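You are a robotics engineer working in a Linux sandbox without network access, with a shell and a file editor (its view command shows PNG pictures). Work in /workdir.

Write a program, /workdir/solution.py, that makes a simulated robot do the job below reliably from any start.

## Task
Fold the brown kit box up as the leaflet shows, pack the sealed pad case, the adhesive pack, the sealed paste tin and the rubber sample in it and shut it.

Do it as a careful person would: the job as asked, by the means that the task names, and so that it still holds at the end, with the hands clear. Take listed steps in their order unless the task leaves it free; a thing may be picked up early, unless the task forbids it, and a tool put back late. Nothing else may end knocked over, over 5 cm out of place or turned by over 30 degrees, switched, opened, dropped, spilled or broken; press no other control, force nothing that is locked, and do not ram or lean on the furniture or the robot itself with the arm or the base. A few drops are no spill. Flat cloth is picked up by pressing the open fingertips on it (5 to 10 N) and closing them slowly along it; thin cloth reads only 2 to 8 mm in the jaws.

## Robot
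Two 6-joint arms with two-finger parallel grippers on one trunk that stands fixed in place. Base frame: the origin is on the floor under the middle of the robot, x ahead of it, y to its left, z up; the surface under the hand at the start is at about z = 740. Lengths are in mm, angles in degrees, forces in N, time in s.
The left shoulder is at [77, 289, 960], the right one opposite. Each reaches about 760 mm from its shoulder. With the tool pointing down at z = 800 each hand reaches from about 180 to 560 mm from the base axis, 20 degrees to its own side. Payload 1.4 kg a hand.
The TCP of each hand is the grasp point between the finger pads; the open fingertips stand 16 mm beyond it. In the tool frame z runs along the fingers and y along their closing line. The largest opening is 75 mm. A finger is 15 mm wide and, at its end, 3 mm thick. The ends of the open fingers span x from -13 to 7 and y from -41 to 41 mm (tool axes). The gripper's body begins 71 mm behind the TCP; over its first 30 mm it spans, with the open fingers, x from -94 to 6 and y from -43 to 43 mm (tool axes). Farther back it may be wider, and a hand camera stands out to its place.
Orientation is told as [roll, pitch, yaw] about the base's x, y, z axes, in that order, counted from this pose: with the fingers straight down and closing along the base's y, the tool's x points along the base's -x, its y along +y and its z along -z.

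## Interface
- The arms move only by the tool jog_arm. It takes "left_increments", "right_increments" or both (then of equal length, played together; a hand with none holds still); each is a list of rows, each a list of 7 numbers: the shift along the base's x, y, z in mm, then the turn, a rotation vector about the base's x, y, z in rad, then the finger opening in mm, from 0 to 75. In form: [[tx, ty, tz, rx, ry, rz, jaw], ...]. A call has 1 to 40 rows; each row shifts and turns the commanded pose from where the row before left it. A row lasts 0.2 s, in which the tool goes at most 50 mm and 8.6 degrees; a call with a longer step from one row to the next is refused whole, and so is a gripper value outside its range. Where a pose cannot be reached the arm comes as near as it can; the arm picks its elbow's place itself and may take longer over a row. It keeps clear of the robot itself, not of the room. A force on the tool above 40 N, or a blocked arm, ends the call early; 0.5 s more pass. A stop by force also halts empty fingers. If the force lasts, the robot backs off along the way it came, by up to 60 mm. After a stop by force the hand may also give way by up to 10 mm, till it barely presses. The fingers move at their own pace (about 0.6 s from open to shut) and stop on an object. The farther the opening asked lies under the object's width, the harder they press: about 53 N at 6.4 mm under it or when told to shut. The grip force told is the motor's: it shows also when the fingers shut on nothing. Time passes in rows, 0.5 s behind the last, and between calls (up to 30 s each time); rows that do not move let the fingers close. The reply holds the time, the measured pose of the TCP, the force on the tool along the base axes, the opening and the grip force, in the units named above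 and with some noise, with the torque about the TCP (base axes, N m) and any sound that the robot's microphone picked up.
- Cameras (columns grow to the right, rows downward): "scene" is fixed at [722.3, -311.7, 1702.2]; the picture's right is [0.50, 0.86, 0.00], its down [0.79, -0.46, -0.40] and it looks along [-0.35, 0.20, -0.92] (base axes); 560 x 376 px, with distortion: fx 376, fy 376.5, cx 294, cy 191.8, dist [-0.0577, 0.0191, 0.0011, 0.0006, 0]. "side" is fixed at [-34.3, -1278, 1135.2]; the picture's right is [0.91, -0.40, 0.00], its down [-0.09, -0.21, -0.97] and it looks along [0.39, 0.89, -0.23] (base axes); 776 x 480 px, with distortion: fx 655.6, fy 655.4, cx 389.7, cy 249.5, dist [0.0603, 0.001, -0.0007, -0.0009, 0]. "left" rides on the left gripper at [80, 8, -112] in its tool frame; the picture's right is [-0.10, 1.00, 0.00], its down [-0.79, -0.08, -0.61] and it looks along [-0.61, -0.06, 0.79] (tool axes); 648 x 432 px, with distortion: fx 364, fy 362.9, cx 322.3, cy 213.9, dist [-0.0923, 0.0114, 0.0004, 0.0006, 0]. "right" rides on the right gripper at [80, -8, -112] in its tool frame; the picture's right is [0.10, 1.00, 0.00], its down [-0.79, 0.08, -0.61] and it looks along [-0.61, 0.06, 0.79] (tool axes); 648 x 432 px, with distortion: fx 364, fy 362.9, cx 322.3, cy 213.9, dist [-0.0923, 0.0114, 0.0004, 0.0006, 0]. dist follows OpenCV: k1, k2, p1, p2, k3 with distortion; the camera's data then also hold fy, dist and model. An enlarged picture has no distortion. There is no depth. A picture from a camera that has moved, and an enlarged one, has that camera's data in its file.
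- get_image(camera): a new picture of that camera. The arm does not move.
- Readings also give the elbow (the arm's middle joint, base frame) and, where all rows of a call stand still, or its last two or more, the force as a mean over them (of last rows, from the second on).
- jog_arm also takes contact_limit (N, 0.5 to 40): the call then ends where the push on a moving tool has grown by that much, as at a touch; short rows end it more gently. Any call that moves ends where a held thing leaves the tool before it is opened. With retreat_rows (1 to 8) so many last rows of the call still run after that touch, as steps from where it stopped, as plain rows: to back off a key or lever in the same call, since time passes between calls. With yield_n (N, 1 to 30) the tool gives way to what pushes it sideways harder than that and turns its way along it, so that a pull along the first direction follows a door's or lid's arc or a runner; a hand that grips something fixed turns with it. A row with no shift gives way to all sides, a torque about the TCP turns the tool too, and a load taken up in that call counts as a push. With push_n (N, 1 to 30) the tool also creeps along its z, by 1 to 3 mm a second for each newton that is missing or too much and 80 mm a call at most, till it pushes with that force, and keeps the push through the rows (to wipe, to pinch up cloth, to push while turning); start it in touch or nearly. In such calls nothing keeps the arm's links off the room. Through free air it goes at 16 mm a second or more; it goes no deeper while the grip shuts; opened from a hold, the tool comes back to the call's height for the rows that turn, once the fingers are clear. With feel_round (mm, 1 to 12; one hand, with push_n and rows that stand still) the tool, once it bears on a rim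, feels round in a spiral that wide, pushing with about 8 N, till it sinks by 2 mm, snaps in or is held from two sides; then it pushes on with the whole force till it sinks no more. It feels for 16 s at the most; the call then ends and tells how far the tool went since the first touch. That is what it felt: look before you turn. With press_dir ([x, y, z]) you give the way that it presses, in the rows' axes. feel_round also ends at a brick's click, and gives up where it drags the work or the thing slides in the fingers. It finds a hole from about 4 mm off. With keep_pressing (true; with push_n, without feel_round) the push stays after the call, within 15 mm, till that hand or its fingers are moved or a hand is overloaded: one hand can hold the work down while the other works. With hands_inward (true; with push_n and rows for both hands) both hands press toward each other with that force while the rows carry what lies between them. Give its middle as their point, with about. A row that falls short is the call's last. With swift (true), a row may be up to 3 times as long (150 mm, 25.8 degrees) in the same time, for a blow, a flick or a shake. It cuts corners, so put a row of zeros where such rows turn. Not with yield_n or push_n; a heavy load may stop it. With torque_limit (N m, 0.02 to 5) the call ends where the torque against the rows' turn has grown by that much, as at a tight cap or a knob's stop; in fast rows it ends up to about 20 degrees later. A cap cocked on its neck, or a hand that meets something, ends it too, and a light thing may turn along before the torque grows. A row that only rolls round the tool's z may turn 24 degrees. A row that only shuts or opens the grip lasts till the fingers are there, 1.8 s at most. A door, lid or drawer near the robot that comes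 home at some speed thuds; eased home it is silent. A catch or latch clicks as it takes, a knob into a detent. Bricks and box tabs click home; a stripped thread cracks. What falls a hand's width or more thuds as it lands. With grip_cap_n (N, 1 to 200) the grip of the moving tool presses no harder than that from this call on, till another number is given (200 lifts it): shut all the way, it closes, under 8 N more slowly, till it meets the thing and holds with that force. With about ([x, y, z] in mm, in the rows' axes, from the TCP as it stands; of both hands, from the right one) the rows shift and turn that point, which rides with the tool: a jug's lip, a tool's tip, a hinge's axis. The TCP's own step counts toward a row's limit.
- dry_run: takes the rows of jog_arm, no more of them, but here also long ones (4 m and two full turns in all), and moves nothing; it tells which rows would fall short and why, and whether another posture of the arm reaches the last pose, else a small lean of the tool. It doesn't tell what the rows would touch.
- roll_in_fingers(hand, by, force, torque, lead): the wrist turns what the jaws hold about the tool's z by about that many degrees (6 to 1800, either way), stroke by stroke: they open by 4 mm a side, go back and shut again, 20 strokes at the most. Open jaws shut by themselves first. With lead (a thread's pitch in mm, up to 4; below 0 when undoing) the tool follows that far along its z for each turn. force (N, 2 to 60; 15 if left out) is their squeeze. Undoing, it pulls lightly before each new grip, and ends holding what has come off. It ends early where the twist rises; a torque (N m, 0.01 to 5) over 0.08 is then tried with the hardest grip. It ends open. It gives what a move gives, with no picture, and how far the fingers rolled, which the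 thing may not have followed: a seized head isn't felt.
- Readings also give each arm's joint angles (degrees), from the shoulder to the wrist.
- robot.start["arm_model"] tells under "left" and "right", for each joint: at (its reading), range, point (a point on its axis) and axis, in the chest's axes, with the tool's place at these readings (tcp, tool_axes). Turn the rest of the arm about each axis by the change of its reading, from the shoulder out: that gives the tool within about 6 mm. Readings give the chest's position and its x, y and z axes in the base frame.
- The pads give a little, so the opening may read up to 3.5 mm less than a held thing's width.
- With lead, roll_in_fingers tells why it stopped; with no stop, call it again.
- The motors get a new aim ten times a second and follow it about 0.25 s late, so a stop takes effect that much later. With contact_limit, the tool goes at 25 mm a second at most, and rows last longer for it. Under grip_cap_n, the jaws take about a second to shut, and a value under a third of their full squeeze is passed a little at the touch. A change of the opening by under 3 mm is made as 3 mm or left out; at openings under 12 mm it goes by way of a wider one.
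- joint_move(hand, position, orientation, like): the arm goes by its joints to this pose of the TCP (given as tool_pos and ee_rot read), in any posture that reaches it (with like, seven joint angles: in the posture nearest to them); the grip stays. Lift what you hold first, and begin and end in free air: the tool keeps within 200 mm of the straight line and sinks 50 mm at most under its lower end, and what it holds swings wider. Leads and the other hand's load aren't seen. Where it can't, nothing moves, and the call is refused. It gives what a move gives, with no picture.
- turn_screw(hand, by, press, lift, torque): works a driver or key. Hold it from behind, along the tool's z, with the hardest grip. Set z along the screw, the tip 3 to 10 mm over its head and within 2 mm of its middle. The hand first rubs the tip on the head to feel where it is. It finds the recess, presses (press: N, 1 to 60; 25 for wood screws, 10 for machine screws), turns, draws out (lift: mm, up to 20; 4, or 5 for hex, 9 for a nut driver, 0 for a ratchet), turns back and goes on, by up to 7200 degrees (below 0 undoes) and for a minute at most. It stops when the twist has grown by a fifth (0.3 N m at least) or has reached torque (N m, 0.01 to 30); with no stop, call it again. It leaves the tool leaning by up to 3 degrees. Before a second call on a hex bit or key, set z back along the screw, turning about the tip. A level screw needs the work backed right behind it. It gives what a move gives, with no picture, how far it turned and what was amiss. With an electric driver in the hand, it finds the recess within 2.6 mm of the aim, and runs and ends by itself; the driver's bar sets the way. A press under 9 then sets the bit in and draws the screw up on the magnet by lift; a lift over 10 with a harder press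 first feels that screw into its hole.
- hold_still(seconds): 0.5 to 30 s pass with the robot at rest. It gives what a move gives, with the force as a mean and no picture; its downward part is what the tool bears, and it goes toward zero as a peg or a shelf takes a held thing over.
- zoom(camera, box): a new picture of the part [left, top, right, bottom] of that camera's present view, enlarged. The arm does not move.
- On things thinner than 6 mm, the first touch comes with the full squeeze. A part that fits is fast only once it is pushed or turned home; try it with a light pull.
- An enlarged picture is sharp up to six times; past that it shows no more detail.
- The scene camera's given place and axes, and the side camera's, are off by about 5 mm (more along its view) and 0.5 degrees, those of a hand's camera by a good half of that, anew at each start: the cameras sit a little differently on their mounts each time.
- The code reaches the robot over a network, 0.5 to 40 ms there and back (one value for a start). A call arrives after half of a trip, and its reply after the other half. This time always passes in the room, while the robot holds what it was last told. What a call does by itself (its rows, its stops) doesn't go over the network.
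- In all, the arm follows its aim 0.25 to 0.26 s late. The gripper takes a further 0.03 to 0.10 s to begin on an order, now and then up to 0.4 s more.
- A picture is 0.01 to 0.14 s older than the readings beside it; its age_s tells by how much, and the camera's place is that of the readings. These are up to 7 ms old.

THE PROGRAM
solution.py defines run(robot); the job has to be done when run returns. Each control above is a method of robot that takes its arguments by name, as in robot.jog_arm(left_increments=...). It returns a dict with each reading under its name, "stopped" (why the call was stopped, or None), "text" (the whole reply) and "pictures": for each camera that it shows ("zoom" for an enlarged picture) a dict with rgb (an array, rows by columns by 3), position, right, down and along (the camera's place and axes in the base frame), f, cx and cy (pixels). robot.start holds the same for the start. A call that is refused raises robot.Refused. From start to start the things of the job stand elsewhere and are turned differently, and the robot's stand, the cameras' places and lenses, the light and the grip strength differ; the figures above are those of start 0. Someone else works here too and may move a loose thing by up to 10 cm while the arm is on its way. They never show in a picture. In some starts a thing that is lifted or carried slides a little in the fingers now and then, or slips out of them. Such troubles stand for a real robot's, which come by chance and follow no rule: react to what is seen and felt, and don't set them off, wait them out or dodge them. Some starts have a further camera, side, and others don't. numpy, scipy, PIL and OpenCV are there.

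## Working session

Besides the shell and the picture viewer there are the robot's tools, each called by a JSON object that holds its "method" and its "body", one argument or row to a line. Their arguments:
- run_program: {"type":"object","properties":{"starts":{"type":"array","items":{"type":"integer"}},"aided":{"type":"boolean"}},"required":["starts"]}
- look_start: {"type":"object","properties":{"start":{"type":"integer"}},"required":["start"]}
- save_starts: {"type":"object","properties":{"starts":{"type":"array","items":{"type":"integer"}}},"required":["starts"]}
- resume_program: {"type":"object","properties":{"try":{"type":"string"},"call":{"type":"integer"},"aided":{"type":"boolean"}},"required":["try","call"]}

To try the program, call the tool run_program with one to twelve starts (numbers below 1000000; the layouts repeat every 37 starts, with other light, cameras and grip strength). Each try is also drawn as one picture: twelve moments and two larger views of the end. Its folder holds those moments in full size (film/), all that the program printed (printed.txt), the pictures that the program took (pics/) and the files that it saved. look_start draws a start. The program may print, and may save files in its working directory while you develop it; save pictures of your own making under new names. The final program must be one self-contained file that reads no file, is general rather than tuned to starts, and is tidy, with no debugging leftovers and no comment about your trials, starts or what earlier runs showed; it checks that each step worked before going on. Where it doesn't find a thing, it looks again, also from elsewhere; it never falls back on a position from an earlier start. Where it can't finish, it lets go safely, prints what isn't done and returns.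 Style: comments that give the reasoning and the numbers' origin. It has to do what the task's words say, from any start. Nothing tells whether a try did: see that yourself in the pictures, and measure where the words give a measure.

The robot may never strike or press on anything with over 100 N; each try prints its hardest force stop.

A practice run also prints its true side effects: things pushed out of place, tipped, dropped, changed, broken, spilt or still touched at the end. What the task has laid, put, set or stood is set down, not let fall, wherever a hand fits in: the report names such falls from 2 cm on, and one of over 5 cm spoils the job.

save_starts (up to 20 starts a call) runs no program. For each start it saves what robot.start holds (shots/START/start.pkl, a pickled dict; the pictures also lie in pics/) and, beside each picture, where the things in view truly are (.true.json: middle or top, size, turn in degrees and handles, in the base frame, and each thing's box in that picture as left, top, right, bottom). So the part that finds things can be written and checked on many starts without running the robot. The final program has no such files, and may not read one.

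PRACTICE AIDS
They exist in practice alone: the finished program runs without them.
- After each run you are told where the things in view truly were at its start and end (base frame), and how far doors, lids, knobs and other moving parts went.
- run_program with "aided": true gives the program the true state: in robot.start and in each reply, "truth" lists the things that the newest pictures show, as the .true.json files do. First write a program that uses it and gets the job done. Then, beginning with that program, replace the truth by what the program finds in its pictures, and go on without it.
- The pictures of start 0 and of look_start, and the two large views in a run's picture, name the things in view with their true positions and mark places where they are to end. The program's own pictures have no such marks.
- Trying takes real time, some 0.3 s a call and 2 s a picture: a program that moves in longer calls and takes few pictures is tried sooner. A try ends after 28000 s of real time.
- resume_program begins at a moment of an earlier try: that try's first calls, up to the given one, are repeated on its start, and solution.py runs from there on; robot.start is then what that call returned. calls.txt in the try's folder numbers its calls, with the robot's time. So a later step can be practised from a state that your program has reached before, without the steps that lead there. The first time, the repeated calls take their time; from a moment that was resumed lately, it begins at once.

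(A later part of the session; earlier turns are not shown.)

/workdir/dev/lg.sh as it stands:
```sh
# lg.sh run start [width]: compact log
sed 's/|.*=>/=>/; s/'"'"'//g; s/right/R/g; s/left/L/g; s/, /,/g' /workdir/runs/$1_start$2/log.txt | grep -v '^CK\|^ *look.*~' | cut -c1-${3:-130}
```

```bash
cd /workdir; sh dev/lg.sh 107 175 210 | grep -v "^    l[0-9]* *=>\|^    true" | cut -c1-230 | tail -85
```

```text
Lift flap (R,55,-1,40) => 11 d -4 5 1 t1094
Lift flap (R,55,-1,40) => 24 d 0 -1 0 t1119
  ! 601 move R: r 3 (R): the force on the tool passed its limit at 40 N (the rea
Backing off. R hand: stopped in row 3 (R hand): the force on the tool passed its limit at 40 N (the readings are from after the stop); the commanded pose is now the measured one
Climb flap (R,0,-1,2) => 43 d 5 -2 1 t1137
== fold the wings and the flap front=90 top=92 inner=87 flap=43 near=90 nfe=90 nbe=93 nw=93 far=89 ffe=90 fbe=91 fw=88 [ 436. -175.    1.] [ 443. -177.    1.] 
shift [ 436. -125.    1.] (near,0,1,0) => 90 d -4 52 0 t1158
lift_lid -15 (-30,84) n621 [ 432. -123.    1.]
    l51 0,-0,43 => 39,-0,42 d 3 1 -1 t1213
== raise the lid front=90 top=90 inner=89 back=39 flap=42 near=90 nfe=90 nbe=93 nw=93 far=89 ffe=90 fbe=91 fw=87 [ 438. -122.    0.] [ 442. -124.    0.] 
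shift [ 400. -125.    0.] (near,0,1,0) => 89 d -38 -5 0 t1239
carry pad case[505.  40. -12.] False L 15 46 -12 pad case[361. -97. 292.] 292 n656 [ 401. -126.   -0.]
carry adhesive pack[621.  89. 106.] False L 42 32 -62 adhesive pack[440. -99. 450.] 270 n682 [ 400. -128.   -0.]
carry adhesive pack[440. -87.  88.] False R 15 32 88 adhesive pack[ 443. -166.    1.] 1 n705 [ 403. -126.    1.]
    r58  =>  d 0 0 0 t1362
carry paste tin[421.  51.   2.] False L 25 46 -35 paste tin[ 364. -168.  293.] 293 n738 [ 403. -127.    0.]
    =>  d 0 0 0 t1395
carry paste tin[421.  49.  23.] True L 25 46 -35 paste tin[ 364. -168.  293.] 293 n742 [ 403. -127.    0.]
carry rubber sample[388. 138.   8.] False L 25 40 -26 rubber sample[438. -99. 316.] 316 n768 [ 399. -129.    1.]
== pack the four things front=90 top=90 inner=89 back=38 flap=42 near=89 nfe=90 nbe=93 nw=93 far=89 ffe=90 fbe=91 fw=87 [ 398. -129.    1.] [ 399. -130.    1.] 
tuck_lid -28 -15 n792 [ 398. -129.    1.]
    l0 38,-1,42 | r58 90,61,42 | l0 90,62,42 | l56 90,62,42 | l57 89,81,44 |    look 804 L 0.74 flap:100/44~8 lid:76/81~1
l57 88,88,34 | l56 90,87,28 | l56 90,73,33 | r58 90,73,33 |    look 811 scene 0.96 lid:32/52~1 flap:69/34~16 back:66/52~1
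=> 52,52,34 d 0 3 -1 t1546
tuck_lid -28 -15 n813 [ 399. -123.   -0.]
    l0 51,52,34 | r58 87,76,36 | l0 86,80,36 | l58 87,82,36 | l58 87,88,45 |    look 825 L 0.74 flap:99/45~8 lid:84/88~1
l58 87,88,44 | l58 87,90,23 | l58 87,89,33 | r58 86,76,33 |    look 832 scene 0.91 lid:31/55~2 flap:75/34~18 back:70/52~1
=> 52,55,34 d 6 0 0 t1607
tuck_lid -28 -15 n834 [ 406. -125.    0.]
    l0 52,55,34 | r59 87,69,34 | l0 87,69,34 |    look 843 L 0.84 lid:65/69~2
l58 87,69,34 | l58 87,83,44 |    look 846 L 0.70 flap:100/44~8 lid:75/83~1
l58 90,84,33 | l58 90,87,27 | l58 90,73,33 | r59 89,74,33 |    look 853 scene 0.94 lid:29/55~1 flap:73/34~18 back:70/53~1
=> 53,55,34 d 5 3 1 t1684
tuck_lid -28 -15 n857 [ 413. -120.    1.]
l0 53,55,34 | r58 90,67,34 | l0 90,67,34 |    look 866 L 0.84 flap:38/35~1
l56 90,64,35 | l57 88,82,41 |    look 869 L 0.71 flap:99/41~7 lid:76/82~1
l56 87,89,30 | l59 89,89,26 | l59 90,74,33 | r59 86,77,33 |    look 876 scene 0.94 lid:29/55~1 flap:74/34~17
=> 53,55,34 d 8 5 2 t1746
tuck_lid -28 -15 n878 [ 419. -120.    3.]
    l0 53,55,34 | r58 86,77,35 | l0 86,77,35 |    look 887 L 0.75 lid:73/78~2
l58 86,79,35 | l58 87,87,43 |    look 890 L 0.79 lid:81/87~1 back:91/87~1 flap:101/43~8
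l58 89,87,38 | l58 88,89,23 | l58 88,88,32 | r58 86,79,33 |    look 897 scene 0.97 lid:28/55~1 flap:74/34~17
=> 52,55,34 d 6 2 1 t1836
Beginning the step anew: the lid does not stay shut
tuck_lid -28 -15 n905 [ 425. -118.    4.]
    l0 52,55,34 | r59 84,60,34 | l0 84,60,34 |    look 913 L 0.75 back:89/84~2 lid:54/61~2 nbe:92/97~1 fbe:90/95~0
l58 85,67,34 | l58 87,85,44 |    look 916 L 0.80 back:105/87~1 flap:101/44~8 lid:78/85~1
l58 88,89,27 | l58 90,87,27 | l58 90,73,33 | r59 90,73,33 |    look 923 scene 0.95 lid:27/55~1 flap:71/34~18
=> 52,55,34 d 8 4 5 t1920
tuck_lid -28 -15 n925 [ 432. -112.    9.]
    l0 52,55,34 | r58 86,70,34 | l0 86,70,34 | l59 86,70,34 | l59 87,84,44 |    look 937 L 0.79 back:81/87~1 flap:99/44~14 lid:89/84~2
l59 89,87,31 | l59 90,87,28 | l59 89,74,33 | r58 89,74,33 |    look 944 scene 0.97 lid:27/55~1 flap:71/34~18
=> 53,55,34 d 6 5 1 t2008
tuck_lid -28 -15 n950 [ 440. -110.   10.]
    l0 53,55,34 | r58 86,77,35 | l0 86,79,35 | l59 86,79,35 | l59 88,86,35 |    look 962 L 0.76 flap:104/35~13
l59 90,86,34 | l59 90,88,26 | l59 90,87,33 | r59 86,78,33 |    look 969 scene 0.97 lid:27/55~1 flap:76/34~18
=> 52,55,34 d 4 -1 0 t2066
tuck_lid -28 -15 n971 [ 444. -111.   11.]
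    l0 52,55,34 | r58 87,68,34 | l0 87,68,34 |    look 981 L FAILED 
Backing off. the wings catch on the side walls
l75 87,68,34 => 53,54,35 d 12 54 2 t2121
tuck_lid -28 -15 n990 [454. -59.  12.]
    l0 52,54,35 | r58 86,77,35 | l0 86,80,35 |    look 999 L 0.93 lid:77/81~2
l59 87,81,35 | l59 87,88,44 |    look 1002 L 0.71 flap:99/44~8 lid:81/88~1
l59 87,88,40 | l59 88,89,24 | l59 88,89,31 | r58 86,78,33 |    look 1011 R 0.92 flap:66/34~4 lid:29/55~4 back:70/52~3
=> 52,55,34 d 7 -8 0 t2192
Beginning the step anew: the lid does not stay shut
tuck_lid -28 -28 n1017 [463. -65.  12.]
    l0 52,55,34 | r58 86,77,35 | l0 86,79,35 |    look 1025 L 0.96 lid:76/80~2 top:90/86~0
l59 86,80,35 | l59 87,88,37 |    look 1028 L 0.77 lid:78/88~1 top:90/86~0 flap:106/37~14 back:98/87~1 inner:90/93~0
l59 88,88,34 | l59 88,90,23 | l59 88,89,30 | r59 86,78,33 |    look 1035 scene 0.98 top:90/86~0
=> 52,55,34 d 11 -9 0 t2269
shift [439. -79.  12.] (near,50,-1,0) => 90 d -32 -6 0 t2310
tuck_lid -28 -28 n1054 [441. -78.  13.]
l0 44,54,40 | r58 67,57,40 | l0 67,57,40 |    look 1064 L 0.76 back:89/68~1 nbe:89/107~2 lid:37/57~1 fbe:91/107~0 top:90/85~0 inner:90/94~0
Backing off. the wings catch on the side walls
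  ! 1065 move L: L out of reach,approached as far as the arm can: row 1 (row 1: th
l75 68,56,33 | l75 68,56,33 | l75 68,56,33 | r75 69,56,33 | r75 69,56,33 |    look 1073 scene 0.98 top:90/85~0 inner:90/94~0
=> 53,56,33 d -7 51 10 t2363
   no room at [436. -28.  22.] Bench(edge=np.float64(349.5232841582623),back=np.float64(696.5232841582623),R=np.float64(-577.1695818051569),end=np.float64(4.269037408204042),L=np.float64(121.35444546217704)) {f
   cpu plan_shut 27
Beginning the step anew: no room for the hands (lid)
   no room at [434. -28.  22.] Bench(edge=np.float64(349.5232841582623),back=np.float64(696.5232841582623),R=np.float64(-577.1695818051569),end=np.float64(4.269037408204042),L=np.float64(121.35444546217704)) {f
Beginning the step anew: no room for the hands (lid)
STOP shut the lid no room for the hands (lid)
```

```bash
cd /workdir; wc -l src/*; cat src/9b_lid*
```

```text
   186 src/1_kin.py
   100 src/2_box.py
   206 src/3_plan.py
   292 src/4a_see.py
   110 src/4b_things.py
   277 src/5_ctl.py
   102 src/6_job.py
   361 src/7_pinch.py
   112 src/8_ears.py
   265 src/9_front.py
   220 src/9b_lid.py
   361 src/9c_pack.py
    46 src/9z_run.py
  2638 total


# ---------------------------------------------------------------- the lid, with two hands

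LID = 163.    # from its crease to the flap's
LID_PARTS = 'back', 'lid', 'flap', 'near wing', 'far wing'
TILT = 28.    # lifts the lid's end above the rack


def across(box, roll, lean):
    """Tool axes with the fingers closing along v. A roll tips the hand toward the lid, a lean away from the robot."""
    return box.axes @ turn(roll * EX) @ turn(lean * EY) @ DOWN


def lid_key(box, lean, back, lid, radius, roll, force, off=0.):
    """The shut fingers push on the lid's outside. While they are steeper than the lid, its end rests on them."""
    folds = {'back': back, 'lid': lid}
    R, t = box.folded(folds).frames()['lid']
    steeper = max(100 - roll - back - lid, 0)
    off += (LID - radius) * sin(steeper) / cos(steeper) + 2.5 * abs(cos(roll + back + lid - 90))
    return Key(t + R @ [0, PANELS['lid'].pivot[1] - radius, -off], across(box, roll, lean), 0, wrench_at(force * R[:, 2]), folds)


def tilt_keys(box, lean):
    """Over the front wall, astride it, shut on it, and tipped about its foot."""
    R, p, tipped = across(box, 0, lean), box.point(0, 83.2, 24), Box(box.pose, box.angles, TILT)
    return [Key(p + 60 * UP, R, 50), Key(p, R, 50), Key(p, R, 5, wrench_at(-4 * UP)),
            Key(tipped.point(0, 83.2, 24), across(tipped, 0, lean), 5, wrench_at(-4 * UP))]


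def raise_keys(box, lean, flat):
    """Under the lifted end of the lid with the hand rolled `flat`, round till the back wall meets the ears,
    and gently back. The lid's own crease gives some 10 degrees on the way."""
    box = Box(box.pose, box.angles, TILT)
    under = lid_key(box, lean, -4, 0, 145, flat, 0, 8)
    keys = [under._replace(p=under.p - 60 * box.axes[:, 1]), under]
    keys += [lid_key(box, lean, back, 8, 145, np.interp(back, [10, 45], [flat, 58]), 1.6) for back in np.linspace(0, 88, 7)]
    return keys + [lid_key(box, lean, back, lid, 140, 58, force, off) for back, lid, force, off in
                   ((90, 15, 2.2, 0), (85, 12, 1, 0), (60, 10, .5, 0), (40, 6, 0, 0), (40, 6, 0, 25))]


def plan_raise(room, box, floor, _name):
    def left_margin(lean, need):
        return room.margin('left', tilt_keys(box, lean), FRONT_PARTS, need, room.parked('right'), box)

    def right_margin(grip, need):
        return room.margin('right', raise_keys(box, *grip), LID_PARTS, need, room.arms['left'].shape(tilt_keys(box, left)[-1]),
                           Box(box.pose, box.angles, TILT))

    left, score = room.best([(abs(lean + 10) / 10, lean) for lean in (0, -15, -30)], left_margin, floor)
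    if left is None:
        return None, floor
    right, other = room.best([(abs(grip[0] + 30) / 10, grip) for grip in product((-22, -30, -38), (84, 76))], right_margin, floor)
    return right and (left, right), min(score, other)


def lift_lid(rig, left, right):
    """The left hand holds the box tipped up by its front wall while the right one raises back wall and lid."""
    room = rig.room
    if arrive(rig, 'left', tilt_keys(room.box, left)[0]):
        box = room.box
        hold, push = tilt_keys(box, left), raise_keys(box, *right)
        with rig.backing_off(*HANDS):
            rig.move('left', hold[1:2])
            rig.move('left', hold[2:3], 4, rest=3)
            if not 6 < rig.arms['left'].gap < 12:
                raise Stopped('the front wall was not caught')
            rig.move('left', hold[3:], 8, rest=2)
            room.box = Box(box.pose, box.angles, TILT)
            rig.travel('right', push[0], 1)
            rig.belief.folded('back', 40, 10)
            rig.belief.folded('lid', 8, 8)
            rig.move('right', push[1:10], 10)
            rig.wait(6)
            rig.move('right', push[10:], 14)
            room.box = room.box.folded({'back': 40, 'lid': 6})
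            rig.park('right')
            rig.move('left', hold[2:3], 8)
            rig.move('left', hold[1:2], rest=2)
            rig.move('left', hold[:1])
        rig.belief.moved(12)
        recognise(rig, 'right', LID_PARTS[:2], ((0, 0), (20, 5), (40, 5), (58, 15)), 3)


def raise_lid(rig):
    """The back ears are looked at anew, as the work since may have pushed one out."""
    for _ in range(3):
        if rig.room.box.angles['back'] > 30:
            return
        for ear in BACK_EARS:
            rig.belief.folded(ear, rig.room.box.angles[ear], 8)
        inspect(rig, 'right', *BACK_EARS)
        fold_ears(rig)
        lift_lid(rig, *make_room(rig, plan_raise, 'lid'))
    raise Trouble('the lid does not stay up')


def stop_keys(box, lean):
    """The shut fingers stand against the front wall, high up, so that the box can neither slide nor tip."""
    R, p = across(box, -42, lean), box.point(0, 90, 38)
    return [Key(p - 50 * R[:, 2], R, 0), Key(p, R, 0)]


def shut_keys(box, lean):
    """The front fingertip stands the lid up, slides down it, and carries it over until the wings are in.
    The other one then comes down on the back wall, and the two hold the corner between them."""
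    def key(back, lid, radius, force, gap=0., off=0.):
        one = lid_key(box, lean, back, lid, radius, 40, force, off)
        gap = (box.local(one.p)[1] + 88) / cos(40) if gap is None else gap
        return one._replace(p=one.p - gap / 2 * one.R[:, 1], jaw=gap, wrench=wrench_at(one.wrench[:3], gap / 2 * one.R[:, 1]))

    back, lid = box.angles['back'], box.angles['lid']
    if back + lid < 100:
        keys = [key(back, lid, 135, 0, off=30), key(back, lid, 135, 0), key(max(80, back), lid + 8, 135, 1), key(88, lid + 10, 55, 1.5)]
    else:
        keys = [key(back, lid, 55, 0, off=30), key(back, lid, 55, 0)]
    keys.insert(0, keys[0]._replace(p=keys[0].p - 45 * keys[0].R[:, 2]))
    return keys + [key(90, max(42, lid), 50, 2, 20), key(90, max(42, lid), 50, 2, 75), key(90, 62, 50, 1.8, 75), key(90, 62, 50, 1.8, None)]


def tuck_keys(box, lean, more=0.):
    """One fingertip folds the flap past square while the other one brings the lid down, until the flap's edge
    is behind the front wall. The hand then rolls the first one out, and presses the lid home with the second.
    The flap is pushed by `more` N than its crease should need. A lid that is partly down is taken from there."""
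    gap, radius, start = 58, 32, box.angles['flap']

    def key(lid, flap, off=0., roll=None, press=1.):
        lid, flap = max(lid, min(box.angles['back'] + box.angles['lid'] - 90, 76)), max(flap, min(start, 90))
        folds = {'back': 90, 'lid': lid, 'flap': flap}
        frames = box.folded(folds).frames()
        (R, t), (top, corner) = frames['flap'], frames['lid']
        if roll is None:
            tip = t + R @ [0, PANELS['flap'].pivot[1] - radius, 0]
            axes = across(box, 90 - lid - np.degrees(np.arcsin((tip - corner) @ top[:, 2] / gap)), lean)
            push = 0 if off else min(3.5 * max(flap - min(start, 55), 0), crease_moment(flap)) / radius * .85 + more
        else:
            axes, push = across(box, roll, lean), 0
            tip = corner + top @ [0, PANELS['lid'].pivot[1] - 108, 0] + gap * axes[:, 1]
        lever = gap / 2 * axes[:, 1]
        return Key(tip - lever + off * UP, axes, gap,
                   wrench_at(push * R[:, 2], lever) + wrench_at(press * top[:, 2], -lever), folds)

    return ([key(62, start, 40, press=0), key(62, start, 5, press=0), key(63, 70, press=0), key(65, 85, press=0), key(68, 106)]
            + [key(72, 110), key(78, 108), key(80, 98, roll=-8, press=2), key(84, 94, roll=2, press=3)]
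            + [key(90, 90, off, 7, press) for off, press in ((2, 4), (5, 0), (40, 0))])


def plan_shut(room, box, floor, _name):
    def left_margin(lean, need):
        return min(room.margin('left', keys(box, lean), FRONT_PARTS + LID_PARTS, need, room.parked('right'), box)
                   for keys in (tuck_keys, stop_keys))

    def right_margin(lean, need):
        keys, shape = shut_keys(box, lean), room.arms['left'].shape
        return min(room.margin('right', keys, LID_PARTS, need, shape(stop_keys(box, left)[-1]), box) + 4,
                   room.margin('right', keys[-1:], LID_PARTS, need, shape(tuck_keys(box, left)[5]), box))

    leans = [(abs(lean + 10) / 10, lean) for lean in (0, -15, -28)]
    left, score = room.best(leans, left_margin, floor)
    if left is None:
        return None, floor
    right, other = room.best(leans, right_margin, floor)
    return (None if right is None else (left, right)), min(score, other)


def tuck_flap(rig, lean):
    """The inner wall's face is at v = 78, and the flap's edge only clears it with the fingertip inside 75. The
    joints' friction and the sliding box leave it up to 9 mm short of its aim; each mm takes half a newton more."""
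    room, arm, more = rig.room, rig.arms['left'], 0.
    box = room.box
    rig.move('left', tuck_keys(box, lean)[1:2], rest=1)
    for first in (2, 4, 4):
        rig.move('left', tuck_keys(box, lean, more)[first:5], 6, rest=2, brace=.7)
        rig.belief.folded('flap', 99, 8)
        rig.belief.folded('lid', max(71, box.angles['lid']), 3)
        rig.belief.moved(3)
        rig.look('left')
        p, R = arm.pose()
        short = room.box.local(p + arm.gap / 2 * R[:, 1])[1] - 70.5
        more = np.clip(more + .45 * short, 0, 4.5)
        if short < 2.5:
            break
    rig.move('left', tuck_keys(box, lean, more)[5:7], 6, brace=.7)
    keys = tuck_keys(Box(room.box.pose, box.angles), lean)
    rig.move('left', keys[7:10], 6, rest=5, brace=.7)
    rig.move('left', keys[10:])


def tuck_lid(rig, left, right):
    """The box weighs next to nothing, so each hand in turn takes up the other one's push."""
    room = rig.room
    if arrive(rig, 'left', stop_keys(room.box, left)[0]):
        stop, push = stop_keys(room.box, left), shut_keys(room.box, right)
        with rig.backing_off(*HANDS):
            rig.move('left', stop[1:], 6, rest=1)
            rig.travel('right', push[0], 1)
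            rig.belief.folded('back', 89, 2)
            rig.belief.folded('lid', max(60, room.box.angles['lid']), 10)
            rig.belief.moved(4)
            rig.move('right', push[1:], 8, rest=2, brace=.8)
            rig.move('left', stop[:1])
            rig.believe()
            rig.travel('left', tuck_keys(room.box, left)[0], 1)
            if not rig.look('left') or room.box.angles['lid'] < 50:
                raise Stopped('the wings catch on the side walls')
            tuck_flap(rig, left)
            rig.move('right', [Key(push[-1].p - 70 * push[-1].R[:, 2], push[-1].R, push[-1].jaw)])
            for name, angle, spread in (('back', 87, 4), ('lid', 88, 14), ('flap', 75, 20)):
                rig.belief.folded(name, angle, spread)
        rig.belief.moved(10)
    recognise(rig, 'right', LID_PARTS[:2], ((40, 5), (52, 25), (70, 40), (85, 58), (88, 76), (88, 94)), 2)


def shut_lid(rig):
    """With its flap anywhere but inside, the lid springs up by 15 degrees or more."""
    for _ in range(5):
        tuck_lid(rig, *make_room(rig, plan_shut, 'lid'))
        if rig.room.box.angles['back'] > 82 and rig.room.box.angles['back'] + rig.room.box.angles['lid'] > 174:
            return
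    raise Trouble('the lid does not stay shut')
```

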